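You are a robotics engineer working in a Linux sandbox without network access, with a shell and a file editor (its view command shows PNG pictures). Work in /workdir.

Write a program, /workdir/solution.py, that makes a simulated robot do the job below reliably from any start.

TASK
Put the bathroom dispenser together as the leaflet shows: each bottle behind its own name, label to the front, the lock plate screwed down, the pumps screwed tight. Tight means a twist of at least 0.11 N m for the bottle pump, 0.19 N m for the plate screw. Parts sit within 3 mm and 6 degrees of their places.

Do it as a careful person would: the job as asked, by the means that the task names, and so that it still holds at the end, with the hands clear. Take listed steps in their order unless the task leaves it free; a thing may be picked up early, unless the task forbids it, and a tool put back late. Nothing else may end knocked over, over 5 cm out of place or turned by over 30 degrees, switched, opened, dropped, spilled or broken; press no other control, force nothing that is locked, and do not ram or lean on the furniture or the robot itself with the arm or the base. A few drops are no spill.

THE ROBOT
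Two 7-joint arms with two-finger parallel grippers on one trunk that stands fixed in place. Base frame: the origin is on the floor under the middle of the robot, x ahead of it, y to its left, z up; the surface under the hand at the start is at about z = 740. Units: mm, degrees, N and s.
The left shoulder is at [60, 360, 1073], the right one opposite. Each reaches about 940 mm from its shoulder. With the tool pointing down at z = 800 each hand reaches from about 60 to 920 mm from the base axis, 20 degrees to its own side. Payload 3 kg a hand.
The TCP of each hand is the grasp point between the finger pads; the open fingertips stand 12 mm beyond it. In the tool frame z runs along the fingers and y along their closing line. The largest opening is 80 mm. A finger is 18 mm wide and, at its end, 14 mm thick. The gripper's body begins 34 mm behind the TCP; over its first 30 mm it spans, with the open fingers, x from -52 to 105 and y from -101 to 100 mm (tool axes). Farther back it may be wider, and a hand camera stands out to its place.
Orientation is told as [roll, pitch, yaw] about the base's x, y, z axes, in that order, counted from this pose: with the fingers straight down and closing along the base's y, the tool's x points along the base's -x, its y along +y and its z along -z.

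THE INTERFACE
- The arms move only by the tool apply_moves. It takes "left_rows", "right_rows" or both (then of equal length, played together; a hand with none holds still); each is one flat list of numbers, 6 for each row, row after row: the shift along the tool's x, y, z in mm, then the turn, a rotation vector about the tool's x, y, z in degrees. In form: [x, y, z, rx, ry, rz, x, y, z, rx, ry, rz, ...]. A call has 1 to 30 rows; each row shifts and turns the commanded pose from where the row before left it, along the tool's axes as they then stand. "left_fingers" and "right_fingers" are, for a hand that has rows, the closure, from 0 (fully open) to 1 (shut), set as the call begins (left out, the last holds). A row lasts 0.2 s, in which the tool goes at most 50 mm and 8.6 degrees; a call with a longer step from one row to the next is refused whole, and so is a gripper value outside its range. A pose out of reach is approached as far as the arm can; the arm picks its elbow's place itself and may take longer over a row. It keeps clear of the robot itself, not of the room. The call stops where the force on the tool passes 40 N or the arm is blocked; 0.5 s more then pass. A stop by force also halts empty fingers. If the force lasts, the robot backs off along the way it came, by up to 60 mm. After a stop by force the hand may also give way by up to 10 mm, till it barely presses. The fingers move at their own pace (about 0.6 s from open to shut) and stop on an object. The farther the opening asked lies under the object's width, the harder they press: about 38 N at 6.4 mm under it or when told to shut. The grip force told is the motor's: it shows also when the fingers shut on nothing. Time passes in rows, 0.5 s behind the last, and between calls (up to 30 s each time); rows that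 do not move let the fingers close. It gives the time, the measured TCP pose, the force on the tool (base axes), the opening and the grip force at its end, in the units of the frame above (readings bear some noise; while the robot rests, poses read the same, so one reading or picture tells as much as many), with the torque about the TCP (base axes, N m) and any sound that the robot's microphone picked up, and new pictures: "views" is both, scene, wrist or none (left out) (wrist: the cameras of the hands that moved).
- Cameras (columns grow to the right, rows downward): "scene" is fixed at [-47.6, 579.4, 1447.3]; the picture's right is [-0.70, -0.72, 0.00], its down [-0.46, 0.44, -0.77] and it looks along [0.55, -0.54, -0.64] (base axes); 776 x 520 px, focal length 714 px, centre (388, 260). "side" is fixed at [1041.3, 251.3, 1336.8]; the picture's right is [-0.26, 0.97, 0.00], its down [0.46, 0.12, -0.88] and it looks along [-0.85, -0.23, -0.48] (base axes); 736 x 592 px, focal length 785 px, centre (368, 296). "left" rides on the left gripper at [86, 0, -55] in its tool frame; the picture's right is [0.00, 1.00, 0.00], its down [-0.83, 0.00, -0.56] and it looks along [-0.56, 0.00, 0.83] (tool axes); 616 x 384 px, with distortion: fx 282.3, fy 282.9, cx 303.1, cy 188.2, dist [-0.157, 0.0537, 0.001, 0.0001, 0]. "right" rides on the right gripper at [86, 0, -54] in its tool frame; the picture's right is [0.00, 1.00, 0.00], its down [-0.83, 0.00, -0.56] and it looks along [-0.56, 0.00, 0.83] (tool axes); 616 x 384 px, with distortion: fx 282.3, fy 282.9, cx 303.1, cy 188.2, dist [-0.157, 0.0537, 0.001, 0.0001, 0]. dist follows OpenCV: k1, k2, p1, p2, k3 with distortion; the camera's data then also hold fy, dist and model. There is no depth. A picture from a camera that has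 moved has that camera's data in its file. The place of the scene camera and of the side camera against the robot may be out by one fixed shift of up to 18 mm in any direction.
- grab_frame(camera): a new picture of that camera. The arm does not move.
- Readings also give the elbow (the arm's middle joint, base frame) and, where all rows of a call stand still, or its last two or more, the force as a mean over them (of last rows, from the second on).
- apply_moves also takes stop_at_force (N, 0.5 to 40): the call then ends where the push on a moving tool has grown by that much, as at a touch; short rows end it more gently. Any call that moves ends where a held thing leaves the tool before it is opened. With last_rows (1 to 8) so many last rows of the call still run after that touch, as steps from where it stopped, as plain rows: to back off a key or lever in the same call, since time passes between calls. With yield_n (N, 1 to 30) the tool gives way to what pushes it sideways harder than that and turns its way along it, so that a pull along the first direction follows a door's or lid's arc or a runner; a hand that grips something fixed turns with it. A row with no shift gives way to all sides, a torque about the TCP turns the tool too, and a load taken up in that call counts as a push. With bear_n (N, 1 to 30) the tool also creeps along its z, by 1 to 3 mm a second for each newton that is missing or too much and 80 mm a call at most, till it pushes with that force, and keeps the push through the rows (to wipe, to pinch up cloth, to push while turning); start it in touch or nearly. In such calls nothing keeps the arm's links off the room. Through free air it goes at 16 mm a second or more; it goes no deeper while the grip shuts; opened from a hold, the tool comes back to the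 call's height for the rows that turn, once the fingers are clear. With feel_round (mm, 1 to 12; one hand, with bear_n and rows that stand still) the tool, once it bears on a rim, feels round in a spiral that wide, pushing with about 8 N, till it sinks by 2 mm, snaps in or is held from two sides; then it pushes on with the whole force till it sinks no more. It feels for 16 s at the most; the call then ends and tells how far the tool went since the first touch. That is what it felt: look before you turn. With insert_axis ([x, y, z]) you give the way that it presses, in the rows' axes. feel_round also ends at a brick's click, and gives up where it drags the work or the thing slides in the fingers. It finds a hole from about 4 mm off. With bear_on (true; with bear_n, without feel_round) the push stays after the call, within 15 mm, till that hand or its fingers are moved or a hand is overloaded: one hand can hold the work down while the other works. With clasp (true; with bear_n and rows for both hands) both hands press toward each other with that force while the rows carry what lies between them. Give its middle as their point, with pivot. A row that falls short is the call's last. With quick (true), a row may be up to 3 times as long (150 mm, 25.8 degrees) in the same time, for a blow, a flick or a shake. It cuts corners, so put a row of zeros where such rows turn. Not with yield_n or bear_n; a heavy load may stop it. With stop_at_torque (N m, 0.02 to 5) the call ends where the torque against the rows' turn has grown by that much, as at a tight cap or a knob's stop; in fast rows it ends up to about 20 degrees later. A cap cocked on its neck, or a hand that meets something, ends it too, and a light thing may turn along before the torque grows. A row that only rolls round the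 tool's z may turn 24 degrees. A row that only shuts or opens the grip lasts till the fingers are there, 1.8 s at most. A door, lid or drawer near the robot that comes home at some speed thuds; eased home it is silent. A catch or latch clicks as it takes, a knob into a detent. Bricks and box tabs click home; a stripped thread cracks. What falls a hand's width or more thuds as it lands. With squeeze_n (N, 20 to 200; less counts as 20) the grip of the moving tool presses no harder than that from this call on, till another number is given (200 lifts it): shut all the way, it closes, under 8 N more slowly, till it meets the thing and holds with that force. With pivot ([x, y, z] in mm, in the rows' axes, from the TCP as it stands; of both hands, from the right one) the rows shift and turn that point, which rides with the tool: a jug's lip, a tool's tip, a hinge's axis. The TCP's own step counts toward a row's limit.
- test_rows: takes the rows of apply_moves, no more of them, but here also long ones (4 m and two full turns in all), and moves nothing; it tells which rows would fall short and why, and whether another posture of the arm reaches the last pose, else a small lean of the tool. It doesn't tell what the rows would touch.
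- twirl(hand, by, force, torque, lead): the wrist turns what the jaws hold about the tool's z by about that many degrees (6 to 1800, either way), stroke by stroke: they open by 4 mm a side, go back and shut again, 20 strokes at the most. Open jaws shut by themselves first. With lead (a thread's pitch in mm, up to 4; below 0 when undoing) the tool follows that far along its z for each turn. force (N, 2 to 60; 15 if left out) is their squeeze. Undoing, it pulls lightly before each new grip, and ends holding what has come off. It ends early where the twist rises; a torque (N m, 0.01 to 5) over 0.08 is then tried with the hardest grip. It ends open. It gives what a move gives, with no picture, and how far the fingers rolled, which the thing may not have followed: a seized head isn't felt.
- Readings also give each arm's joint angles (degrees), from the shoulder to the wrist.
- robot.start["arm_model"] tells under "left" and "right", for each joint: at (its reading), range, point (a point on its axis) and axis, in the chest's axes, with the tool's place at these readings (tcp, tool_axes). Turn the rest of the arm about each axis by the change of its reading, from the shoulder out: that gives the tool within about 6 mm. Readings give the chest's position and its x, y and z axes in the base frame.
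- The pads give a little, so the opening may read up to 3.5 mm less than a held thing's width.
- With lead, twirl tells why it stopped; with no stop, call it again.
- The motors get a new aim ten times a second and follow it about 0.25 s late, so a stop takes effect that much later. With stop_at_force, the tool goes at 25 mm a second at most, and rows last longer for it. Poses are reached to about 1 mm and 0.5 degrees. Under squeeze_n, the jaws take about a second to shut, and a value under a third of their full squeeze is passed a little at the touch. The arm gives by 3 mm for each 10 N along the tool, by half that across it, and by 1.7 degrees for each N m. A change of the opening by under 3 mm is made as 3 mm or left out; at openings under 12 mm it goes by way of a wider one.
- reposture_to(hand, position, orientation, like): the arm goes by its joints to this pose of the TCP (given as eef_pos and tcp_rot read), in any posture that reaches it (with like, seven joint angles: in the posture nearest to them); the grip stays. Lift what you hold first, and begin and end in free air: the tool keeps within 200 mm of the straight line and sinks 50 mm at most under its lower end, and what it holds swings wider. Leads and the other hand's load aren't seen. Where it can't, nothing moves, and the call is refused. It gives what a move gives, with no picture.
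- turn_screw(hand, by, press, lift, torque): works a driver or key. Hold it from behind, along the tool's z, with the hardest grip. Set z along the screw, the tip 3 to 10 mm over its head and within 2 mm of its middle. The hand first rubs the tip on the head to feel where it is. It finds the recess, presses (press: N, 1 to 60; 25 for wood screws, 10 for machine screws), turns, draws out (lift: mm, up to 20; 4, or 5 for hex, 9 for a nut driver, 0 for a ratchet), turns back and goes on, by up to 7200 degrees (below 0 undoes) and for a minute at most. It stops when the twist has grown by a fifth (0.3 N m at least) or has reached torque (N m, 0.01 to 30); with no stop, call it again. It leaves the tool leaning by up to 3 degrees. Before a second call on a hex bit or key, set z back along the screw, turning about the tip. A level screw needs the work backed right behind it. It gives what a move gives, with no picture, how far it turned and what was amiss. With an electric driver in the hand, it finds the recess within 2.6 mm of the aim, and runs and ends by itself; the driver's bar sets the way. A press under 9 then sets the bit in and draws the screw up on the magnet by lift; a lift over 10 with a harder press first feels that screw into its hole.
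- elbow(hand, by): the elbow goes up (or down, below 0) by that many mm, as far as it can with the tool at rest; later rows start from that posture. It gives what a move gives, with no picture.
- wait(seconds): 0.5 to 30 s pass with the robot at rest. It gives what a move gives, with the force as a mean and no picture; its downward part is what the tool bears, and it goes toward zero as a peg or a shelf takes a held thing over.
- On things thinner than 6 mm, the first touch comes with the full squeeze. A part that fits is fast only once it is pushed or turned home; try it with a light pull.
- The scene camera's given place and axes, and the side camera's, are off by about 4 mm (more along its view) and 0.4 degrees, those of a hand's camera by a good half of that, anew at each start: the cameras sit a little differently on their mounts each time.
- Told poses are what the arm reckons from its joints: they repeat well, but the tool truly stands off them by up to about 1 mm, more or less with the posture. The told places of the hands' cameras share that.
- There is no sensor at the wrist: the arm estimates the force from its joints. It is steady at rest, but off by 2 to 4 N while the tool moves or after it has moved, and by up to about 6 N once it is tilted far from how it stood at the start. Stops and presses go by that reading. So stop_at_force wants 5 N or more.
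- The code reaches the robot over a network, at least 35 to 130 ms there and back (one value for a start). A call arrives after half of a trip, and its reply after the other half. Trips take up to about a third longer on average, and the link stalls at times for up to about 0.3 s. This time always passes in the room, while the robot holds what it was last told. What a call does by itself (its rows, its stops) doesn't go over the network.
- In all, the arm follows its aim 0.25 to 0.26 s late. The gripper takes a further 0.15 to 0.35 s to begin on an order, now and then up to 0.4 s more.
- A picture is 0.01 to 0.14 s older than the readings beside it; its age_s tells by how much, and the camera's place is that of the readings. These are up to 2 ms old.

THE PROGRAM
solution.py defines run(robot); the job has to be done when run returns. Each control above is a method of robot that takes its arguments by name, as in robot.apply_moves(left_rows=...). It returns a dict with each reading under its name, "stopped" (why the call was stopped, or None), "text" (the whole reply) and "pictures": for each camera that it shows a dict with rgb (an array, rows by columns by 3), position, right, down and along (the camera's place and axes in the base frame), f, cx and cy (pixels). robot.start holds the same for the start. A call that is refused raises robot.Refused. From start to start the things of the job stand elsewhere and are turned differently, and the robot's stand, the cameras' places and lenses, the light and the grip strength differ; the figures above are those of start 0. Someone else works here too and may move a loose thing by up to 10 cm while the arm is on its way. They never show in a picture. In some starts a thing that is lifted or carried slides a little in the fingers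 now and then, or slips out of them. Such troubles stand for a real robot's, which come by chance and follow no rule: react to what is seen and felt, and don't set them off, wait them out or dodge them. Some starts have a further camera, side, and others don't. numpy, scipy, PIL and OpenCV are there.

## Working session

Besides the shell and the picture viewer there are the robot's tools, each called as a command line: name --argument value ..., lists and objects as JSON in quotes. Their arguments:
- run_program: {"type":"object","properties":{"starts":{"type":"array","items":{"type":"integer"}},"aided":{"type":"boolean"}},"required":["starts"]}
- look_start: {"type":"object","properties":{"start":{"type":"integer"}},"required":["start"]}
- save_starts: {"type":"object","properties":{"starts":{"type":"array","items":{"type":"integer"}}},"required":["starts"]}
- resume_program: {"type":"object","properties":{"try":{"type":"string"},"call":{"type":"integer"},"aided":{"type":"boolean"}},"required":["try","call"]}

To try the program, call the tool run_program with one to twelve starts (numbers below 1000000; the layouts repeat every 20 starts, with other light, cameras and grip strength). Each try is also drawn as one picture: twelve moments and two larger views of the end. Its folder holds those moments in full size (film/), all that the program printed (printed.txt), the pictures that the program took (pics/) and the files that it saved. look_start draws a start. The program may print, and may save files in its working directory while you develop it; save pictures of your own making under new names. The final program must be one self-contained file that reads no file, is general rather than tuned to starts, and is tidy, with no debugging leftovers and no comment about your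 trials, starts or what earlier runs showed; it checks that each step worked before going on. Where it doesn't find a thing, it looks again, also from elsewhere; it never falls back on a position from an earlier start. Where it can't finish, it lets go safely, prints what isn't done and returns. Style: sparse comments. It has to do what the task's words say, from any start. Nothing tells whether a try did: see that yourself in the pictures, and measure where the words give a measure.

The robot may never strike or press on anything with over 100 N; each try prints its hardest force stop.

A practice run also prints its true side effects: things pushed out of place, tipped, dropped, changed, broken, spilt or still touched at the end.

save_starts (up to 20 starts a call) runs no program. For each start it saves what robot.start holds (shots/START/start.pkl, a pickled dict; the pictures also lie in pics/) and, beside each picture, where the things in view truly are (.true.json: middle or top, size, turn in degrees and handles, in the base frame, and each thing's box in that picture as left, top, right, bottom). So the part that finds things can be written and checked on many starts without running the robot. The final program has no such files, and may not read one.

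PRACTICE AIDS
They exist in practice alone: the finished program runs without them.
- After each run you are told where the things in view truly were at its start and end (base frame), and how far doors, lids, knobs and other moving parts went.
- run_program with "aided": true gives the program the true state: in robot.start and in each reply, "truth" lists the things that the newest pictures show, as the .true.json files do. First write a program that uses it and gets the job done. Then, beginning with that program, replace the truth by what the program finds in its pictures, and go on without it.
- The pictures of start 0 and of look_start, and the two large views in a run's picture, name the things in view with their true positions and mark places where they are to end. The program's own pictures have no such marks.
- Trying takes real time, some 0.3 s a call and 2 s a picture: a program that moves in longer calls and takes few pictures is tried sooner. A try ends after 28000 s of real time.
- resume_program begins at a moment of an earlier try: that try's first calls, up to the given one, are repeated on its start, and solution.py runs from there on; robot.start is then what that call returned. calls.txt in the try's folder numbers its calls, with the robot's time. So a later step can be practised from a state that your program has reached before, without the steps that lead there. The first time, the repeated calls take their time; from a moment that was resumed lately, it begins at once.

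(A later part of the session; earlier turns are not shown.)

```bash
cd /workdir; cat dev/src/e_hands.py
```

```text
# ---------------------------------------------------------------- hands in the scene

PARKED, APART = 540.0, 270.0
ACROSS = PARKED - APART


@lru_cache(None)
def leaning(lean, half):
    return spin(Y * (90 + lean)) @ spin(Z * half)


class Scene:
    """The things on the board, as last seen."""

    def __init__(self):
        self.floor = TABLE_HEIGHT + BOARD_THICKNESS
        self.board = Thing(BOARD, upright((470, 0, self.floor)), "board", False)
        self.things = []
        self.fixtures = self.add(FIXTURES, "stands", self.board)
        self.leaflet = self.add(LEAFLET, "leaflet", self.board)

    def add(self, model, name, carrier=None):
        self.things.append(Thing(model, upright((0, 0, 0)), name, False, carrier))
        return self.things[-1]

    def resting(self, *but):
        return [thing for thing in self.things if thing.found and not thing.held and thing not in but]

    @property
    def ceiling(self):
        tops = [thing.corners[:, 2].max() for thing in self.resting(self.leaflet)]
        return max([self.floor + POCKET_FLOOR + BOTTLE_HEIGHT, *tops]) + 22

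    def on_board(self, points, margin=0.0):
        return np.all(np.abs(carry(inverse(self.board.pose), points)[:, :2]) < BOARD_HALF + margin, axis=1)

    def over_ground(self, points):
        """How far the lowest point is above the board, or above the table beside it."""
        return (points[:, 2] - self.floor + BOARD_THICKNESS * ~self.on_board(points, 8)).min()

    def obstacles(self, *but):
        return Obstacles(self.resting(*but))

    def way_down(self, model, tool, obstacles):
        """The least gap round a hand on its way down to a pose."""
        gap = Obstacles.FAR * (self.over_ground(carry(tool, model.corners)) > 0)
        for height in (4, 15, 35, 70):
            if gap > 2:
                gap = min(gap, obstacles.clearance(model, drawn(tool, height)))
        return gap

    def across(self, thing, side):
        """The grasps at one station of a fallen thing."""
        roll = heading(thing.R.T @ -Z)
        if thing.model in BOTTLES.values():
            roll -= wrap(roll, 90)
        rolled = spin(Z * roll)
        for lean, half in itertools.product(side.leans, (0, 180)):
            R = rolled @ leaning(lean, half)
            p = Z * side.station - R[:, 2] * side.back
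            p += thing.R[2] * max(0, 0.6 - self.over_ground(carry(compose(thing.pose, (p, R)), FINGER_ENDS)))
            yield Grasp((p, R), side.opening, side.width, abs(lean) / 40, True)

    def grasps(self, thing):
        if thing.tipped:
            return [grasp for side in thing.model.sides for grasp in self.across(thing, side)]
        return thing.model.grasps

    def snatches(self, thing):
        """Grasps that start beside or askew of a hemmed-in thing, which the fingers then drag into line."""
        obstacles, cloud, grasps = self.obstacles(thing), carry(thing.pose, thing.model.cloud), []
        aside, ends = unit(np.cross(Z, thing.R[:, 2])), thing.model.corners[:, 2]
        for station, skew, offset in itertools.product(np.arange(ends.min(), ends.max() + 2, 6), range(-40, 41, 10), range(-30, 31, 10)):
            pivot, ghosts = thing.at(0, 0, station), []
            for share in (0.5, 1):
                S = spin(Z * skew * share)
                ghosts.append(Thing(thing.model, (pivot + share * offset * aside + S @ (thing.p - pivot), S @ thing.R)))
            if all(obstacles.clearance(thing.model, raised(ghost.pose, 5)) > 0 for ghost in ghosts) or not (skew or offset):
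                for grasp in self.across(ghosts[1], Side(station, 0, 0, (0, 20, -20, 40, -40), 4)):
                    tool = compose(ghosts[1].pose, grasp.pose)
                    local = carry(inverse(tool), cloud)
                    opening = 10 * int(np.abs(local[np.abs(local[:, 0]) < 14, 1]).max(initial=0) / 5 + 2)
                    cost = grasp.cost + abs(skew) / 40 + abs(offset) / 40 + (station > ends.max() - 20) + (station < ends.min() + 5)
                    if opening <= 80:
                        grasps.append(grasp._replace(opening=opening, cost=cost, start=compose(inverse(thing.pose), tool)))
        return grasps

    def centred(self, thing, grasp, obstacles):
        """A snatch, begun a little to one side where the hand has more room."""
        (p, R), model, itself = grip_on(thing, grasp), gripper(grasp.opening), Obstacles([thing])
        nudges = sorted(itertools.product((-4, -2, 0, 2, 4), repeat=3), key=norm)
        tool = max(((p + (x, y, 0), spin(Z * 1.2 * yaw) @ R) for x, y, yaw in nudges),
                   key=lambda tool: min(10, self.way_down(model, tool, obstacles), 3 * itself.clearance(model, tool)))
        return grasp._replace(start=compose(inverse(thing.pose), tool))

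    def refit(self, thing, views, reaches=NEAR):
        """Fits a thing in the ways that it can have moved where it is, with no more play than it needs."""
        if thing.model is SCREW and not thing.carrier:
            return fit_area(thing, views, self.resting(thing))
        plays, frame = [FLAT if thing.fallen else thing.model.standing], LEVEL
        if thing.held:
            plays = thing.model.in_hand if views[0].lens is thing.carrier.lens else [IN_OTHER_HAND]
            frame = thing.carrier.pose[1] @ spin(Y * heading(thing.local[1][::-2, 2]))
        start, best = thing.pose, (-np.inf, None)
        for play in plays:
            if best[0] < SURE_MATCH:
                thing.pose = start
                match = fit(thing, views, self.resting(), play, frame, reaches)
                best = (match, thing.pose) if match > best[0] + 0.1 else best
        thing.pose = best[1]
        for thing.pose in thing.doubles if 0.35 < best[0] < 0.92 else ():
            match = fit(thing, views, self.resting(), FLAT, LEVEL, reaches)
            best = (match, thing.pose) if match > best[0] + 0.06 else best
        thing.match, thing.pose = best
        return thing.match

    def shows(self, thing, views):
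        """Whether the views show a thing about where it should be. If so, its pose is refined."""
        before = thing.pose
        for reaches in (NEAR, WIDE):
            if self.refit(thing, views, reaches) > GOOD_MATCH:
                return True
            thing.pose = before
        return False


class Obstacles:
    FAR = 30.0

    def __init__(self, things):
        self.cloud = np.vstack([np.zeros((0, 3))] + [carry(thing.pose, thing.model.cloud) for thing in things])

    def clearance(self, model, pose):
        """The gap round a model at a pose."""
        local, gap = carry(inverse(pose), self.cloud), self.FAR
        local = local[np.all((local > model.corners.min(0) - gap) & (local < model.corners.max(0) + gap), axis=1)]
        for solid in model.solids:
            near = np.all((local > solid.corners.min(0) - gap) & (local < solid.corners.max(0) + gap), axis=1)
            gap = solid.distance(local[near]).min(initial=gap)
            if gap < 0:
                break
        return gap


def grip_on(thing, grasp):
    """The tool's pose as the fingers begin to shut."""
    return compose(thing.pose, grasp.start or grasp.pose)


class Hand(Arm):
    """An arm with its camera and its load, which keeps clear of the scene."""

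    def __init__(self, link, name, scene):
        super().__init__(link, name)
        self.scene, self.other = scene, None
        self.lens = Lens(link.now["pictures"][name], self.pose)
        self.load, self.grasp, self.misses = None, None, []

    @property
    def body(self):
        return Thing(gripper(round(self.width)), self.pose)

    def parts(self, tool):
        """The hand and its load with the tool at a pose."""
        load = [Thing(self.load.model, compose(tool, self.load.local))] if self.load else []
        return [Thing(gripper(round(self.width)), tool), *load]

    def above(self, pose, extra=0.0):
        """The pose, raised till hand and load are over everything on the board."""
        lowest = min(part.corners[:, 2].min() for part in self.parts(pose))
        return raised(pose, max(0, self.scene.ceiling + extra - lowest))

    def reach(self, pose, opening=None):
        """Up, across and down to a pose. The way across rises where it nears the leaflet."""
        if -self.side * pose[0][1] > ACROSS:
            self.other.park(pose[0][1])
        leaflet = Obstacles([self.scene.leaflet] * self.scene.leaflet.found)
        for extra in range(0, 161, 20):
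            start, goal = self.above(self.aim, extra), self.above(pose, extra)
            way = self.path(start, goal, self.read("joint angles")[6], 40, 20)[0]
            parts = [part for tool in way for part in self.parts(tool)]
            if all(part.corners[:, 2].min() > self.scene.ceiling - 8 and leaflet.clearance(part.model, part.pose) > 8
                   for part in parts):
                break
        goals = [start] * (norm(start[0] - self.aim[0]) > 2) + [goal] + [pose] * (norm(goal[0] - pose[0]) > 0.1)
        if opening is not None and abs(opening - self.width) > 3:
            self.go(*goals[:1])
            self.go(*goals[1:] or goals, opening=opening)
        else:
            self.go(*goals)
        self.feel_load()

    def park(self, y=0.0):
        """Makes room for the other hand, where it is and at this y. A load stays over the board."""
        if self.load:
            spot = np.maximum(self.scene.board.at(-30, self.side * 250, 0), (420, -np.inf, 0))
            pose = self.above((spot, self.aim[1]))
        else:
            out = max(ACROSS, self.side * y, self.side * self.other.aim[0][1]) + APART
            pose = vec(400, self.side * out, 1090), pointing(0)
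        if norm(pose[0] - self.aim[0]) > 15:
            self.reach(pose, None if self.load else 80)

    def ease(self, poses, grasps, obstacles):
        """What it costs to come down to each pose, open for its grasp; infinite where that can't be done."""
        costs, fair = np.full(len(poses), np.inf), {}
        for i, ((p, R), grasp) in enumerate(zip(poses, grasps)):
            across, from_other = -self.side * p[1], norm((p - WRIST_BACK * R[:, 2] - self.other.shoulder)[:2])
            if across < ACROSS + 110 * (not self.other.load) and from_other > 225 and R[2, 2] < 0.3:
                gap = self.scene.way_down(gripper(grasp.opening), (p, R), obstacles)
                if gap > 2:
                    missed = sum(norm(p - miss[0]) < 20 and norm(R - miss[1]) < 0.6 for miss in self.misses)
                    fair[i] = ramp(across, 0, ACROSS) + 1.5 * (across > ACROSS) + 4 * ramp(-gap, -10, -2) + 2 * missed
        if fair:
            ends, top = [poses[i] for i in fair], self.scene.ceiling + 110
            rooms = self.room(ends + [(at_height(p, max(p[2] + 30, top)), R) for p, R in ends]).reshape(2, -1).min(0)
            costs[list(fair)] = np.where(rooms > 3, list(fair.values()) + 1.5 * ramp(-rooms, -18, -3), np.inf)
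        return costs

    # looking

    def in_the_way(self, tool):
        moving = {self.other.body: self.other.pose}
        if self.other.load:
            moving[self.other.load] = self.other.load.pose
        if self.load:
            moving[self.load] = compose(tool, self.load.local)
        return moving

    def view(self):
        self.play([STILL], views="wrist")
        return View(self.link.now["pictures"][self.name], self.lens, self.pose, self.width, self.in_the_way(self.pose))

    def viewpoint(self, at, distance, yaw, pitch=0.0, aside=0.0):
        R = pointing(yaw, pitch)
        ray = R @ spin(Y * -25) @ spin(X * aside) @ Z
        p = at - ray * distance - R @ self.lens.mount[0]
        return p + ray * (self.above((p, R))[0][2] - p[2]) / ray[2], R

    def look_at(self, points, subject=None, unlike=(), facing=None, distances=(200, 290), pitches=(0, 18, -14)):
        """A view of the points, from the nearest place that shows most of them from a new side."""
        centre, others = points.mean(0), self.scene.resting()
        leans = [(0, 0), (0, 30), (0, -30)] if self.load else [(pitch, 0) for pitch in pitches]
        poses = [self.viewpoint(centre, distance, yaw, *lean)
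                 for distance in distances for yaw in range(0, 360, 30) for lean in leans]
        leaflet = Obstacles([self.scene.leaflet] * self.scene.leaflet.found)
        here, wrist = self.aim[0], self.read("joint angles")[6]
        options = []
        for pose, room in zip(poses, self.room(poses)):
            if room > 8 and self.side * pose[0][1] > -ACROSS:
                sight = Sight(self.lens, pose, self.width, self.in_the_way(pose))
                side = unit(sight.eye[0] - centre)
                cost = norm(pose[0] - here) / 3000 + abs(self.wrist_angle(*pose) - wrist) / 2000
                cost += norm(sight.eye[0] - centre) / 1000 + ramp(-room, -28, -8) / 4
                cost += max([ramp(side @ unit(view.eye[0] - centre), 0.7, 1) / 2 for view in unlike], default=0)
                behind = points + (points - sight.eye[0]) * (points[:, 2:] - self.scene.floor) / (sight.eye[0] - points)[:, 2:]
                cost += 0.3 * np.mean(~self.scene.on_board(behind))
                cost += 0 if facing is None else ramp(-side @ facing, -0.55, -0.2)
                options.append((cost, sight))
        best, chosen = np.inf, None
        for cost, sight in sorted(options, key=lambda option: option[0]):
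            if cost < best and all(leaflet.clearance(part.model, part.pose) > 20 for part in self.parts(sight.hand.pose)):
                cost += 1 - sight.sees(points, others, subject).mean()
                if cost < best:
                    best, chosen = cost, sight.hand.pose
        if chosen is None:
            raise Trouble(f"the {self.name} hand can't look there")
        self.reach(chosen)
        return self.view()

    def check(self, thing, view=None):
        """Refines a thing's pose from where the hand is. A doubt that another look has cleared is not raised twice."""
        view, axis = view or self.view(), thing.R[:, 2]
        in_view = view.sees(thing.marks, self.scene.resting(), thing).mean() > 0.3
        if in_view and not self.scene.shows(thing, [view]):
            if thing.doubted is None or norm(thing.doubted - thing.local[0]) > 3:
                thing.doubted = thing.local[0]
                thing.phantoms += [thing.middle] * (thing.carrier is None)
                raise Trouble(f"the {thing.name} is not where it was")
        if axis @ thing.R[:, 2] < 0:
            raise Trouble(f"the {thing.name} lies the other way round")

    # handling

    def feel_load(self):
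        if self.load and self.width < 0.5 * self.grasp.width:
            thing = self.load
            self.leave(None)
            thing.found = False
            raise Trouble(f"the {thing.name} slipped out of the fingers")

    def find_load(self):
        """Finds the load again where it has slid in the fingers."""
        thing, views = self.load, [self.view()]
        if self.scene.shows(thing, views):
            return
        (p, R), best = thing.local, (GOOD_MATCH, thing.local)
        step, thing.doubted = min(6, np.ptp(thing.model.corners[:, 2]) / 8), None
        for x, z, tilt in itertools.product((0, -1, 1), (0, -1, 1, 2), (0, -8, 8, -16, 16, -26, 26)):
            thing.local = spin(Y * tilt) @ p + step * vec(x, 0, z), spin(Y * tilt) @ R
            match = fit(thing, views, self.scene.resting(), SLID, self.pose[1]) - 0.03 * norm([x, z, tilt / 10])
            best = (match, thing.local) if match > best[0] else best
        thing.local = best[1]

    def retreat(self):
        """Leaves whatever it was at, into free air, in the usual posture."""
        self.play([STILL] * 3)
        if self.load and self.width < 0.5 * self.grasp.width:
            self.load.found = False
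            self.leave(None)
        elif not self.load:
            self.grip(min(80, self.width + 18))
            meeting = self.other.load and norm(self.other.pose[0] - self.pose[0]) < 220
            self.play(self.rows([backed(self.aim, 100 if meeting else 20)], 8.0))
        self.play(self.rows([self.above(self.aim, 30)], 15.0))
        if abs(self.read("joint angles")[2] - self.seed(*self.aim)[2]) > 60:
            self.unwind(*self.above(self.aim, 100))

    def close_on(self, thing, grasp):
        off = self.pose[1].T @ (grip_on(thing, grasp)[0] - self.pose[0])
        width = self.grip(0, thing.model.squeeze)
        if not (3 < width < grasp.opening - 5 if grasp.start else grasp.width - 4.5 < width < grasp.width + 2):
            self.grip(grasp.opening)
            raise Trouble(f"the {thing.name} was not gripped well")
        p, R = inverse(grasp.pose)
        thing.carrier, thing.local = self, (p + off * (1, 0, 1), R)
        self.load, self.grasp = thing, grasp._replace(width=grasp.width or width)

    def pick(self, thing, grasp):
        def over():
            return drawn(grip_on(thing, grasp), drop)

        drop = thing.corners[:, 2].max() + 24 - grip_on(thing, grasp)[0][2]
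        self.misses.append(grip_on(thing, grasp))
        self.reach(self.above(over()), grasp.opening)
        self.check(thing)
        self.go(over())
        self.check(thing)
        self.settle(over())
        if self.sink(grip_on(thing, grasp)) and self.pose[0][2] > grip_on(thing, grasp)[0][2] + 1.5:
            raise Trouble(f"the fingers met something on their way to the {thing.name}")
        self.close_on(thing, grasp)
        self.misses.pop()
        self.shift(Z * 20, step=8.0)
        self.go(self.above(self.aim), step=30.0)
        self.feel_load()

    def holding_at(self, pose):
        """The tool's pose that puts the load at this pose."""
        return compose(pose, inverse(self.load.local))

    def easiest(self, seats):
        """The seat that the load is most easily put on."""
        poses = [self.holding_at(seat.pose) for seat in seats]
        costs = self.ease(poses, [self.grasp] * len(poses), self.scene.obstacles())
        if not np.isfinite(costs.min()):
            raise Trouble(f"the {self.name} hand can't put the {self.load.name} in its place")
        return seats[np.argmin(costs + [norm(rotvec_of(R.T @ self.aim[1])) / 1000 for _, R in poses])]

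    def hover(self, seat, height):
        """Brings the load over a seat, looking at the load and at what it is to go on."""
        self.other.park()
        self.reach(self.above(self.holding_at(seat.pose)))
        for _ in range(2):
            view = self.view()
            self.check(self.load, view)
            if seat.carrier in self.scene.things:
                self.check(seat.carrier, view)
            self.settle(raised(self.holding_at(seat.pose), height), self.load.local[0])

    def lower(self, pose, force=8.0):
        """Lowers the load till it rests. Returns how far it stays above the pose."""
        tool = self.holding_at(pose)
        if self.aim[0][2] < tool[0][2] + 16 or not self.sink(raised(tool, 4), force):
            self.sink(raised(tool, -9), force, 1.5)
        self.feel_load()
        return self.load.p[2] - pose[0][2]

    def lower_in(self, pose, slack=2.0, depth=5.0):
        """Lowers the load into its place, feeling round for the opening where it stands on a rim."""
        gap, before = self.lower(pose), np.inf
        while slack < gap < before - 2:
            self.play([STILL] * 2, bear_n=6, feel_round=3, insert_axis=(self.aim[1].T @ -Z).tolist())
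            before, gap = gap, self.lower((at_height(self.load.p, pose[0][2]), self.load.R))
        if not -depth < gap <= slack:
            raise Trouble(f"the {self.load.name} does not come to rest in its place")

    def leave(self, onto):
        self.load.pass_to(onto)
        self.load = None

    def withdraw(self, opening):
        self.grip(opening)
        self.go(backed(self.aim, 20), step=8.0)
        self.go(self.above(self.aim))

    def put_in(self, seat, height, slack=2.0):
        self.hover(seat, height)
        self.lower_in(seat.pose, slack)
        self.leave(seat.carrier)
        self.withdraw(self.grasp.opening)
```

```bash
cd /workdir; sed -n 1,330p dev/src/g_job.py
```

```text
# ---------------------------------------------------------------- moving things

APPROACH = 130.0
STEEP = 58.0
Plan = namedtuple("Plan", "cost hand grasp")


def anything(hand, grasp):
    return 0.0


def turned(seat):
    """A seat for a round thing, at all yaws."""
    return [Thing(None, compose(seat.local, upright((0, 0, 0), yaw)), carrier=seat.carrier) for yaw in range(0, 360, 30)]


def room_between(given, taken):
    """The gap between two hands while a thing passes from one grasp to the other."""
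    shapes = [Thing(gripper(round(opening)), backed(given.pose, back))
              for opening, back in ((given.width, 0), (given.opening, 0), (given.opening, 40))]
    obstacles = Obstacles(shapes)
    return min(obstacles.clearance(gripper(taken.opening), backed(taken.pose, back)) for back in (0, 30, 60))


class Mover(Finder):
    """Chooses hands and grasps, and takes things up. A purpose tells what it costs to go on with a hand and a grasp."""

    def to_seats(self, thing, seats, tilt=None, only=None):
        """With a tilt, rough grasps will do too, as long as the hand ends up leaning no more than that."""
        obstacles = self.scene.obstacles(thing)

        def purpose(hand, grasp):
            if only not in (None, hand) or grasp.rough and not tilt:
                return np.inf
            poses = [compose(seat.pose, grasp.pose) for seat in seats]
            poses = [pose for pose in poses if -pose[1][2, 2] > np.cos(np.radians(tilt or 90))]
            return hand.ease(poses, [grasp] * len(poses), obstacles).min(initial=np.inf)

        return purpose

    def to_hands(self, wanted):
        def purpose(hand, grasp):
            gap = max((room_between(grasp, end) for end in wanted.get(hand.other, ())), default=0)
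            return 3 * ramp(-gap, -12, -4) if gap > 4 else np.inf

        return purpose

    def plan(self, thing, purpose, start=None, grasps=None):
        """The easiest hand and grasp for a purpose, or None."""
        ghost, obstacles = Thing(thing.model, start or thing.pose), self.scene.obstacles(thing)
        grasps = [grasp for grasp in grasps or self.scene.grasps(ghost) if -grip_on(ghost, grasp)[1][2, 2] > 0.5]
        tools, itself, best = [grip_on(ghost, grasp) for grasp in grasps], Obstacles([ghost]), Plan(np.inf, None, None)
        for hand in self.hands:
            if not hand.load:
                costs = hand.ease(tools, grasps, obstacles) + [grasp.cost for grasp in grasps]
                for i in np.argsort(costs):
                    if costs[i] < best.cost and itself.clearance(gripper(grasps[i].opening), tools[i]) > 1:
                        best = min(best, Plan(costs[i] + purpose(hand, grasps[i]), hand, grasps[i]), key=lambda plan: plan.cost)
        return best if best.hand else None

    def take(self, thing, plan):
        if not plan:
            raise Trouble(f"no hand can get at the {thing.name}")
        plan.hand.other.park()
        plan.hand.pick(thing, plan.grasp)
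        return plan.hand

    def free_spots(self, thing, lying):
        """Groups of seats on open parts of the board, the nearest and roomiest first."""
        model, obstacles = thing.model, self.scene.obstacles(thing)
        tall = obstacles.cloud[obstacles.cloud[:, 2] > self.scene.floor + 45]
        stances = [(tilt, height) for tilt, height, _ in model.stances
                   if (tilt[2, 2] < 0.7) == lying and abs(height + (model.corners @ tilt[2]).min()) < 3]
        spots = carry(self.board.pose, lattice(np.linspace(-90, 90, 5), np.arange(-270, 271, 45), 0))

        def remoteness(spot):
            return norm((spot - thing.middle)[:2]) - 8 * min(120, np.linalg.norm((tall - spot)[:, :2], axis=1).min())

        for spot in sorted(spots, key=remoteness):
            turns = [(spin(Z * yaw) @ self.board.R @ tilt, height) for yaw in range(0, 360, 45) for tilt, height in stances]
            seats = [Thing(model, (at_height(spot - R @ model.middle, self.scene.floor + height), R)) for R, height in turns]
            seats = [seat for seat in seats if self.scene.on_board(seat.corners).all()
                     and obstacles.clearance(model, raised(seat.pose, 10)) > 8]
            if seats:
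                yield seats

    def set_down(self, hand, seats):
        thing, seat = hand.load, hand.easiest(seats)
        if seat.carrier:
            return hand.put_in(seat, 15 - thing.model.corners[:, 2].min(), 4)
        hand.other.park()
        hand.reach(raised(hand.holding_at(seat.pose), 25))
        if hand.lower(seat.pose) > 8 and not seat.lies:
            raise Trouble(f"the {thing.name} does not come to stand on the board")
        hand.leave(None)
        thing.pose, thing.found = seat.pose, not seat.lies
        hand.withdraw(min(80, hand.width + 18))

    def put_aside(self, hand):
        """Leaves a hand's load where it is safe."""
        thing = hand.load
        holes = [turned(seat) for seat in self.seats(thing) if thing in self.pumps + self.screws and self.is_free(seat, thing)]
        for stops in itertools.chain(holes, self.free_spots(thing, False), self.free_spots(thing, True)):
            if np.isfinite(self.to_seats(thing, stops, STEEP)(hand, hand.grasp)):
                return self.set_down(hand, stops)
        raise Trouble(f"there is no room to put the {thing.name} down")

    def stand_up(self, thing, stops):
        self.set_down(self.fetch(thing, self.to_seats(thing, stops, STEEP)), stops)
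        self.find(thing)

    def rough_grasps(self, thing):
        """The most promising ways to get hold of a thing at all."""
        grasps = self.scene.grasps(thing) + (self.scene.snatches(thing) if thing.tipped else [])
        obstacles, tools = self.scene.obstacles(thing), [grip_on(thing, grasp) for grasp in grasps]
        costs = np.min([hand.ease(tools, grasps, obstacles) for hand in self.hands], axis=0) + [grasp.cost for grasp in grasps]
        grasps = [grasps[i] for i in np.argsort(costs)[:50] if np.isfinite(costs[i])]
        return [self.scene.centred(thing, grasp, obstacles) if grasp.start else grasp for grasp in grasps]

    def shift(self, thing, purpose):
        """Moves a thing to where it can be taken up for a purpose."""
        grasps, options = self.rough_grasps(thing), []
        for stops in itertools.islice(self.free_spots(thing, thing.tipped), 14 if grasps else 0):
            for stop in stops:
                onward = self.plan(thing, purpose, stop.pose)
                if onward:
                    options.append((onward.cost + norm(stop.p - thing.p) / 300, stop))
        best = None
        for cost, stop in sorted(options, key=lambda option: option[0]):
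            plan = (not best or cost < best[0] - 2) and self.plan(thing, self.to_seats(thing, [stop], STEEP), grasps=grasps)
            if plan and (not best or cost + plan.cost < best[0]):
                best = cost + plan.cost, plan, stop
        if best:
            self.set_down(self.take(thing, best[1]), [best[2]])
            self.find(thing)

    def drag(self, screw):
        """Pinches a hemmed-in screw any way round, and draws it along the board into the open."""
        obstacles, grasp, options = self.scene.obstacles(screw), Grasp(None, 26, 0), []
        middle = at_height(screw.middle, screw.corners[:, 2].min() + FINGERTIP + 0.7)
        starts = [(middle + pointing(yaw) @ offset, pointing(yaw))
                  for yaw in range(0, 360, 15) for offset in lattice((0, -6, 6), (0, -3, 3), 0)]
        for hand in self.hands:
            if not hand.load:
                costs = hand.ease(starts, [grasp] * len(starts), obstacles) + [norm(p - middle) / 5 for p, _ in starts]
                options.append((costs.min(), hand, starts[costs.argmin()]))
        cost, hand, (p, R) = min(options, key=lambda option: option[0])

        def room(way):
            free = min(obstacles.clearance(gripper(16), (p + share * way, R)) for share in (0.2, 0.4, 0.6, 0.8, 1))
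            spot = ring(middle + way, 25, 4)
            return (free > 1) * self.scene.on_board(spot).all() * np.linalg.norm(obstacles.cloud - middle - way, axis=1).min()

        way = max((way for length in (25, 45, 70) for way in ring(0 * Z, length)), key=room)
        if np.isfinite(cost) and room(way):
            hand.other.park()
            hand.reach((p + Z * 30, R), grasp.opening)
            hand.settle((p + Z * 25, R))
            hand.sink((p, R))
            hand.grip(0, 20)
            hand.sink((hand.pose[0] + way + Z, R))
            hand.withdraw(grasp.opening)
            screw.pose = screw.p + way, screw.R
            self.find(screw)

    def fetch(self, thing, purpose):
        """Takes a thing up for a purpose, first moving it to a better place if need be."""
        if thing.held:
            if np.isfinite(purpose(thing.carrier, thing.carrier.grasp)):
                return thing.carrier
            self.put_aside(thing.carrier)
            self.find(thing)
        plan = self.plan(thing, purpose)
        if not plan:
            if thing in self.screws:
                self.drag(thing)
            else:
                self.shift(thing, purpose)
            plan = self.plan(thing, purpose)
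        return self.take(thing, plan)

    def meetings(self, thing, grips):
        """Poses of a thing in mid-air for two hands at these poses in its frame, the easiest first."""
        axes = [grips[hand][1][:, 2] for hand in self.hands]
        middle = np.mean([grips[hand][0] for hand in self.hands], axis=0)
        level = Rotation.align_vectors([(0, 1, -1), (0, -1, -1)], axes)[0].as_matrix()
        poses = []
        for x, y, yaw, lean in itertools.product((380, 430, 480), (-60, 0, 60), (0, 25, -25), (0, 15, -15)):
            R = spin(Z * yaw) @ spin(X * lean) @ level
            pose = vec(x, y, 0) - R @ middle, R
            parts = [Thing(thing.model, pose)] + [Thing(gripper(80), compose(pose, grips[hand])) for hand in self.hands]
            poses.append((pose[0] + Z * (self.scene.ceiling + 10 - min(part.corners[:, 2].min() for part in parts)), R))
        rooms = [hand.room([backed(compose(pose, grips[hand]), back) for pose in poses])
                 for hand in self.hands for back in (0, APPROACH)]
        leaflet = Obstacles([self.scene.leaflet])
        for room, pose in sorted(zip(np.min(rooms, axis=0), poses), key=lambda pair: -pair[0]):
            if room > 5 and all(leaflet.clearance(gripper(80), compose(pose, grip)) > 20 for grip in grips.values()):
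                yield room, pose

    def hand_over(self, thing, grasps):
        """Passes a held thing to the other hand, which takes it by one of the grasps."""
        giver, taker = thing.carrier, thing.carrier.other
        held = inverse(thing.local)
        options = []
        for grasp in grasps:
            gap = room_between(giver.grasp._replace(pose=held), grasp)
            for room, pose in itertools.islice(self.meetings(thing, {giver: held, taker: grasp.pose}), int(gap > 3)):
                options.append((min(room, 25) + min(gap, 15) - 5 * grasp.cost, grasp, pose))
        if not options:
            raise Trouble(f"the {thing.name} can't be passed to the {taker.name} hand")
        _, grasp, pose = max(options, key=lambda option: option[0])

        def before(back):
            return backed(compose(thing.pose, grasp.pose), back)

        taker.park()
        giver.reach(giver.holding_at(pose))
        taker.reach(before(APPROACH), grasp.opening)
        for back in (60, 0):
            taker.check(thing)
            if taker.sink(before(back)):
                raise Trouble(f"the fingers met something on their way to the {thing.name}")
        taker.close_on(thing, grasp)
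        giver.load = None
        giver.grip(giver.grasp.opening)
        giver.go(backed(giver.aim, APPROACH), step=20.0)
        giver.park()
        taker.feel_load()


# ---------------------------------------------------------------- the job

TRIES = 8
STROKE = 186.5
SCREW_TWIST, PUMP_TWIST = 0.28, 0.17


def turn_since(before, after):
    """How far the tool has turned clockwise, seen from above."""
    return wrap(swing_twist(before)[1] - swing_twist(after)[1] - 90) + 90


def seat_over(points, z):
    """The pose whose y axis runs from the last point to the first."""
    return upright(at_height(np.mean(points, axis=0), z), heading(points[0] - points[-1]) - 90)


class Job(Mover):

    def __init__(self, link):
        super().__init__(link)
        self.done = set()
        self.screw_in, self.pump_on, self.to_turn = {}, {}, {}
        self.driver_home, self.driver_side = None, None

    def seat_bottle(self, bottle):
        seat = self.holder.seat(0, self.pocket[bottle], POCKET_FLOOR)
        self.find(bottle)
        if bottle.fallen:
            self.stand_up(bottle, [stop for stops in itertools.islice(self.free_spots(bottle, False), 4) for stop in stops])
        if not bottle.held:
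            self.read_label(bottle)
        hand = self.fetch(bottle, self.to_seats(bottle, [seat]))
        hand.other.park()
        if not self.confirm(self.holder, hand):
            self.find(self.holder)
        hand.put_in(seat, POCKET_RIM - POCKET_FLOOR + 10, 14)
        view = self.look_at_side(bottle, 0)
        if not self.scene.shows(bottle, [view]):
            raise Trouble(f"the {bottle.name} does not stand in its pocket")
        bottle.pose = seat.pose
        if self.faces(bottle, [view]).get(0, 1) < PRINTED / 2:
            self.labelled.discard(bottle)
            raise Trouble(f"the {bottle.name} does not show its label")
        self.done.add(bottle)

    def plate_seats(self):
        return [self.holder.seat(0, 0, POST_HEIGHT, yaw=yaw) for yaw in (0, 180)]

    def take_plate(self):
        self.find(self.plate)
        only = None if self.done.issuperset(self.bottles) else self.right
        self.fetch(self.plate, self.to_seats(self.plate, self.plate_seats(), only=only))

    def measure_tops(self):
        """Locates the holder by its posts. Returns the middles of the necks, in the holder's frame."""
        def tops():
            return ([self.holder.at(0, y, POST_HEIGHT) for y in POSTS],
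                    [self.holder.at(0, y, POCKET_FLOOR + BOTTLE_HEIGHT) for y in POCKETS])

        self.find(self.holder)
        hand = self.plate.carrier.other
        hand.other.park()
        view = hand.look_at(np.vstack(tops()), self.holder, distances=(200, 240))
        hand.check(self.holder, view)
        self.holder.pose = seat_over([centre_of(POST_TOP, top, view, "post") for top in tops()[0]], self.holder.p[2])
        return carry(inverse(self.holder.pose), [centre_of(MOUTH, top, view, "neck") for top in tops()[1]])

    def lay_plate(self):
        hand, necks = self.plate.carrier, self.measure_tops()
        log("  necks", *necks)
        seat = hand.easiest(self.plate_seats())
        over_necks = Thing(None, compose(seat_over(necks, POST_HEIGHT), (0 * Z, seat.local[1])), carrier=self.holder)
        height = necks[0][2] - POST_HEIGHT
        hand.hover(over_necks, height + 6)
        for _ in range(3):
            view = hand.view()
            hand.check(self.plate, view)
            view.moving.clear()
            guess = min(carry(self.holder.pose, necks), key=lambda neck: norm(neck - view.eye[0]))
            error = centre_of(MOUTH, guess, view, "neck") - guess
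            self.holder.pose = self.holder.p + error, self.holder.R
            hand.settle(raised(hand.holding_at(over_necks.pose), height + 6), self.plate.local[0])
            if norm(error) < 1.5:
                break
        hand.lower_in(raised(over_necks.pose, height - 9), 5, np.inf)
        if not hand.sink(raised(hand.holding_at(seat.pose), 6), 15, 3.0):
            hand.settle(raised(hand.holding_at(seat.pose), 6), self.plate.local[0])
        hand.lower_in(seat.pose, 7)
        hand.leave(self.holder)
        hand.withdraw(hand.grasp.opening)
        self.plate.pose = seat.pose
        if not self.confirm(self.plate):
            raise Trouble("the lock plate does not lie on its posts")
        self.done.add(self.plate)

    def spare(self, things, used, place):
        """The handiest of the things that are not used up."""
```

```bash
cd /workdir; sed -n 330,700p dev/src/g_job.py
```

```text
        """The handiest of the things that are not used up."""
        def handiness(thing):
            plan = thing.found and not thing.held and self.plan(thing, anything)
            away = norm((thing.p - place)[:2])
            return not thing.held, not thing.found, away > 10, not plan, thing.fallen, away + 50 * (plan.cost if plan else 0)

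        return min((thing for thing in things if thing not in used.values()), key=handiness)

    def set_screw(self, screw, y):
        """Stands a screw in a post. Returns the hand, which still holds it."""
        seats = turned(self.plate.seat(0, y, PLATE_THICKNESS + SCREW_LOOSE))
        hand = self.fetch(screw, self.to_seats(screw, seats, 105))
        seat, height = hand.easiest(seats), SCREW_LENGTH - SCREW_LOOSE + 5
        hand.hover(seat, height)
        if screw.crosswise:
            self.gauge_screw(hand, screw, seat, height)
        for _ in range(3):
            view = hand.view()
            hand.check(screw, view)
            guess = self.plate.at(0, y, PLATE_THICKNESS)
            error = centre_of(HOLE, guess, view, "screw hole") - guess
            self.plate.pose = self.plate.p + error, self.plate.R
            hand.settle(raised(hand.holding_at(seat.pose), height), screw.local[0], 0.3)
            if norm(error) < 1:
                break
        hand.lower_in(seat.pose, 1 if screw.crosswise else 2.2, 3)
        return hand

    def gauge_screw(self, hand, screw, seat, height):
        """Touches the plate beside the hole, which tells how far the screw stands out of the fingers."""
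        beside = seat.p + 9 * hand.aim[1][:, 1] + Z * (SCREW_LENGTH - SCREW_LOOSE), seat.R
        hand.go(raised(hand.holding_at(beside), 5))
        gap = hand.lower(beside)
        screw.pose = raised(screw.pose, -gap)
        hand.shift(Z * 5)
        hand.settle(raised(hand.holding_at(seat.pose), height), screw.local[0])

    def start_screw(self, y):
        """Puts a screw in. One that lies is first stood up in the post that a level hand gets at."""
        screw = self.spare(self.screws, self.screw_in, self.plate.at(0, y, 0))
        self.find(screw)
        upending = screw.fallen
        hand = self.set_screw(screw, max(POSTS) if upending else y)
        hand.leave(self.plate)
        if not upending:
            self.run_down(hand, screw, y)
        hand.withdraw(hand.grasp.opening)

    def run_down(self, hand, screw, y):
        """Turns a screw in with the fingers, then feels how far its head stands proud."""
        hand.press(4); st(hand, "pressed")
        for _ in range(3):
            hand.twirl(760, SCREW_PITCH); st(hand, "twirled")
            if hand.width < 8:
                raise Trouble("the screw does not stay in its hole")
        hand.go(backed(hand.aim, 10), step=8.0)
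        hand.grip(0)
        head = self.plate.at(0, y, PLATE_THICKNESS + SCREW_HEAD)
        hand.sink((head + Z * (FINGERTIP - 7), hand.aim[1]), 6, 1.5)
        proud = hand.pose[0][2] - FINGERTIP - head[2]; log("proud", proud)
        screw.pose = upright(head + Z * np.clip(proud, 0, SCREW_LOOSE - SCREW_HEAD))
        if not -2.5 < proud < 3.5:
            raise Trouble("the screw does not go down its thread")
        self.screw_in[y] = screw

    def stroke_start(self, hand, screw):
        """The yaw from which the wrist can turn a whole stroke clockwise."""
        return hand.yaw_for(screw.p, hand.WRIST_MID) + STROKE / 2

    def driving_room(self, hand, screw):
        start = self.stroke_start(hand, screw)
        return hand.room([(screw.p + Z * 220, pointing(start - turn)) for turn in np.linspace(0, STROKE, 4)]).min()

    def take_driver(self, screw):
        """Brings the screwdriver end-on into a hand that can turn the screw."""
        rooms = {hand: min(self.driving_room(hand, screw) for screw in self.screws if screw not in self.done) for hand in self.hands}
        users = [hand for hand in self.hands if rooms[hand] > 10] or [max(self.hands, key=lambda h: self.driving_room(h, screw))]
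        log("rooms", list(rooms.values()))
        if self.driver.held and (self.driver.carrier.other if self.driver.crosswise else self.driver.carrier) not in users:
            self.return_driver()
        if not self.driver.held:
            self.find(self.driver)
            self.driver_home = self.driver_home or Thing(None, self.driver.pose)
            self.driver_side = self.fetch(self.driver, self.to_hands(dict.fromkeys(users, DRIVER.grasps))).grasp
        if self.driver.crosswise:
            self.hand_over(self.driver, DRIVER.grasps)
        return self.driver.carrier

    def return_driver(self):
        if not self.driver.held:
            self.find(self.driver)
            self.fetch(self.driver, self.to_seats(self.driver, [self.driver_home], STEEP))
        if not self.driver.crosswise:
            self.hand_over(self.driver, [self.driver_side])
        self.driver.carrier.put_in(self.driver_home, 15, 4)
        if not self.confirm(self.driver):
            raise Trouble("the screwdriver does not lie where it was put")
        self.driver_home = None

    @property
    def tip(self):
        """The tip of the held screwdriver, in the tool's frame."""
        return carry(self.driver.local, DRIVER_TIP)

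    def shift_tip(self, tip):
        """Swings and slides the screwdriver in the fingers so that its tip is here."""
        R = spin(swing_between(self.driver.local[1][:, 2], unit(tip))) @ self.driver.local[1]
        self.driver.local = tip - R @ DRIVER_TIP, R

    def aim_bit(self, hand, screw):
        """Locates the bit and the screw's head in one picture."""
        view = hand.view()
        hand.check(self.plate, view)
        view.moving.clear()
        bit = Thing(BIT, (self.driver.at(*DRIVER_TIP), self.driver.R), "bit")
        if fit(bit, [view], (), vec(4, 2, 0, 0, 0, 0), hand.pose[1]) < GOOD_MATCH:
            raise Trouble("the screwdriver's bit is not where it was")
        self.shift_tip(carry(inverse(hand.pose), bit.p))
        in_hole = screw.local
        if fit(screw, [view], [self.plate], vec(2, 2, 0, 0, 0, 0), reaches=(3, 2, 2)) < GOOD_MATCH:
            screw.local = in_hole

    def gauge_bit(self, hand):
        """Touches the plate with the bit, which tells how far along the camera's ray it is."""
        hand.press(4, 5)
        eye, tip = hand.lens.mount[0], self.tip
        deeper = self.driver.at(*DRIVER_TIP)[2] - self.plate.at(0, 0, PLATE_THICKNESS)[2]
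        if abs(deeper) > 8:
            raise Trouble("the screwdriver's bit does not reach the plate where it should")
        self.shift_tip(tip + (tip - eye) * deeper / (tip - eye)[2])

    def stroke(self, hand):
        """Turns the screwdriver as far as the wrist goes. Returns whether the screw holds against it."""
        def turn(rows, step, rest=0, **options):
            return hand.play([[0, 0, 0, *unit(self.tip) * step]] * rows + [STILL] * rest, pivot=self.tip, bear_n=9, **options)

        start = hand.pose[1]
        for _ in range(3):
            left = STROKE - turn_since(start, hand.pose[1])
            stopped = left > 12 and turn(int(left / 6.2), 6.2, stop_at_torque=0.35); self.say("turn %s left %.0f" % (bool(stopped), left))
            if not stopped:
                break
            twists = [0]
            while len(twists) < 6:
                turn(1, 3, 2); self.say("step")
                twists.append(hand.read("torque")[2])
                if np.mean(twists[-2:]) > SCREW_TWIST:
                    return True
        return False

    def draw_bit(self, hand):
        """Eases the twist, so that the bit comes out without lifting the holder."""
        axis = unit(self.tip)
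        for _ in range(4):
            hand.play([[0, 0, 0, *axis * -3], STILL], pivot=self.tip)
            hand.play([[*axis * -5.5, 0, 0, 0]] * 2 + [STILL] * 2); self.say("lift")
            if hand.read("wrist_force")[2] > -5:
                break
            hand.play([[*axis * 7, 0, 0, 0]])

    def say(self, tag):
        hand = self.driver.carrier; screw = min(self.screws, key=lambda s: norm(s.p - hand.pose[0]))
        log("@", tag, self.driver.at(*DRIVER_TIP) - screw.p, "tip", self.tip, "Tz", hand.read("torque")[2], "F", hand.read("wrist_force"), vs_truth(screw))

    def tighten_screw(self, y):
        screw = self.screw_in[y]
        hand = self.take_driver(screw)
        start = pointing(self.stroke_start(hand, screw))
        beside = 11 * start[:, 1] * np.sign(start[:, 1] @ (self.plate.p - screw.p))
        screw.pose = self.plate.seat(0, y, PLATE_THICKNESS + SCREW_HEAD).pose

        def over(offset):
            R = spin(swing_between(start @ unit(self.tip), -Z)) @ start
            return screw.p + offset - R @ self.tip, R

        hand.other.park()
        hand.reach(over(beside + Z * 14))
        hand.check(self.driver)
        self.aim_bit(hand, screw)
        hand.settle(over(beside + Z * 2), self.tip)
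        self.gauge_bit(hand); self.say("plate")
        for shift in (0, 0, 0.7, -0.7, 0, 0):
            hand.go(over(beside + Z * 5))
            self.aim_bit(hand, screw)
            hand.settle(over(shift * start[:, 0] + Z * 3), self.tip, 0.25); self.say("over")
            hand.press(9, 5); self.say("down")
            tight = self.stroke(hand)
            self.draw_bit(hand)
            if tight:
                self.done.add(screw)
                return hand.go(hand.above(raised(hand.aim, 25)), step=10.0)
        raise Trouble("the screw does not get tight")

    def set_pump(self, bottle):
        """Stands a pump in a bottle. It will be tight after whole turns, so its nozzle has to point to the front now."""
        seat = bottle.seat(0, 0, BOTTLE_HEIGHT + PUMP_LOOSE, yaw=wrap(self.holder.yaw - bottle.yaw))
        pump = self.spare(self.pumps, self.pump_on, bottle.p)
        self.find(pump)
        if pump.fallen:
            self.stand_up(pump, turned(seat))
        if not pump.held:
            self.read_nozzle(pump)
        for _ in range(3):
            self.fetch(pump, self.to_seats(pump, [seat])).put_in(seat, PUMP_TUBE - PUMP_LOOSE + 10, 3)
            pump.pose = upright(at_height(pump.p, seat.p[2]), pump.yaw)
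            self.read_nozzle(pump)
            if abs(wrap(pump.yaw - self.holder.yaw)) < 3.5:
                break
        self.pump_on[bottle], self.to_turn[pump] = pump, 360 * PUMP_TURNS

    def turn_pump(self, hand, pump):
        """One stroke on the collar. At the thread's end it goes on a little, and returns the twist felt there."""
        angle, last = np.clip(self.to_turn[pump], 20, 180), self.to_turn[pump] < 190
        start = min((pointing(pump.yaw + half) for half in (0, 180)),
                    key=lambda R: abs(hand.wrist_angle(pump.p, R) - hand.side * angle / 2 - hand.WRIST_MID))
        over = pump.p + Z * 50, start
        if norm(hand.aim[0] - over[0]) > 10:
            hand.reach(over, 50)
        hand.go(over)
        hand.check(pump)
        hand.settle((pump.p + Z * 50, start))
        if hand.sink((pump.p, start), step=8.0):
            raise Trouble("the fingers met something on their way to the pump")
        if hand.grip(0, PUMP.squeeze) < 28:
            raise Trouble("the pump was not gripped well")
        top, twists = hand.press(4, 2), [0]
        hand.roll(angle, 20, bear_n=4, stop_at_torque=0.8)
        for _ in range(4 * last):
            hand.play([[0, 0, 0, 0, 0, 4], STILL], bear_n=4)
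            twists.append(hand.read("torque")[2])
        sunk, turned = top - hand.pose[0][2], turn_since(start, hand.pose[1]); log("@ stroke", sunk, turned, twists)
        self.to_turn[pump] -= turned
        pump.pose = pump.p - Z * PUMP_PITCH * turned / 360, spin(Z * -turned) @ pump.R
        hand.grip(50)
        hand.go((pump.p + Z * 50, hand.aim[1]), step=20.0)
        if turned > 150 and sunk < 0.2 * PUMP_PITCH:
            self.to_turn[pump] += turned
            raise Trouble("the pump does not go down its thread")
        return np.mean(twists[-3:])

    def tighten_pump(self, bottle):
        """It is tight when the wrist feels the twist and the nozzle stays behind the fingers."""
        pump = self.pump_on[bottle]
        hand = min(self.hands, key=lambda hand: norm(bottle.p - hand.shoulder) + 0.3 * norm(bottle.p - hand.aim[0]))
        hand.other.park()
        for _ in range(12):
            twist = self.turn_pump(hand, pump)
            if self.to_turn[pump] < 0:
                lag = self.read_nozzle(pump); log("@ lag", lag, twist, vs_truth(pump))
                if lag > 7 and twist > PUMP_TWIST:
                    return self.done.add(pump)
        raise Trouble("the pump does not get tight")

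    def pending(self):
        """The steps that are still to do, in their order. The plate is taken before the middle bottle hems it in."""
        if not self.pocket:
            yield "find the parts", self.survey
        first, middle, last = sorted(self.bottles, key=lambda bottle: self.pocket.get(bottle, 0))
        for bottle in (first, last, middle):
            if bottle is middle and self.plate not in self.done and (self.plate.crosswise or not self.plate.held):
                yield "take the lock plate", self.take_plate
            if bottle not in self.done:
                yield f"seat the {bottle.name}", partial(self.seat_bottle, bottle)
        if self.plate not in self.done:
            yield "lay the lock plate", self.lay_plate
        for side, y in zip(("right", "left"), sorted(POSTS)):
            if y not in self.screw_in:
                yield f"put in the {side} screw", partial(self.start_screw, y)
        for side, y in zip(("right", "left"), sorted(POSTS)):
            if self.screw_in.get(y) not in self.done:
                yield f"tighten the {side} screw", partial(self.tighten_screw, y)
        if self.driver_home:
            yield "put the screwdriver back", self.return_driver
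        for bottle in (first, middle, last):
            if bottle not in self.pump_on:
                yield f"put a pump on the {bottle.name}", partial(self.set_pump, bottle)
            if self.pump_on.get(bottle) not in self.done:
                yield f"tighten the pump on the {bottle.name}", partial(self.tighten_pump, bottle)
        if self.board not in self.done:
            yield "clear the hands", self.clear

    def clear(self):
        for hand in self.hands:
            hand.park()
        self.done.add(self.board)

    def let_go(self, hand):
        if hand.load is self.driver:
            self.return_driver()
        else:
            self.put_aside(hand)

    def recover(self, afresh):
        """Brings both hands into free air and takes stock. To begin afresh, they put down what they were working with."""
        for hand in sorted(self.hands, key=lambda hand: bool(hand.load)):
            hand.retreat()
        for hand in self.hands:
            if hand.load:
                hand.find_load()
        if self.pocket:
            self.find(self.holder)
        for hand in self.hands:
            if afresh and hand.load and (hand.load is not self.plate or self.done.issuperset(self.bottles)):
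                self.let_go(hand)

    def assemble(self):
        tries, failed = Counter(), None
        while max(tries.values(), default=0) < TRIES:
            name = "take stock"
            try:
                if failed:
                    self.recover(afresh=tries[failed] % 3 == 0)
                name, step = next(self.pending(), (None, None))
                if not step:
                    return
                checkpoint(self, name)
                step()
                failed = None
            except Trouble as trouble:
                print(f"Could not {name}: {trouble}.")
                tries[name] += 1
                failed = name

    def give_up(self):
        """Puts down what the hands hold and takes them away, as far as that can be done."""
        for action in (Hand.retreat, self.let_go, Hand.park):
            for hand in self.hands:
                if hand.load or action != self.let_go:
                    with suppress(Trouble):
                        action(hand)
```

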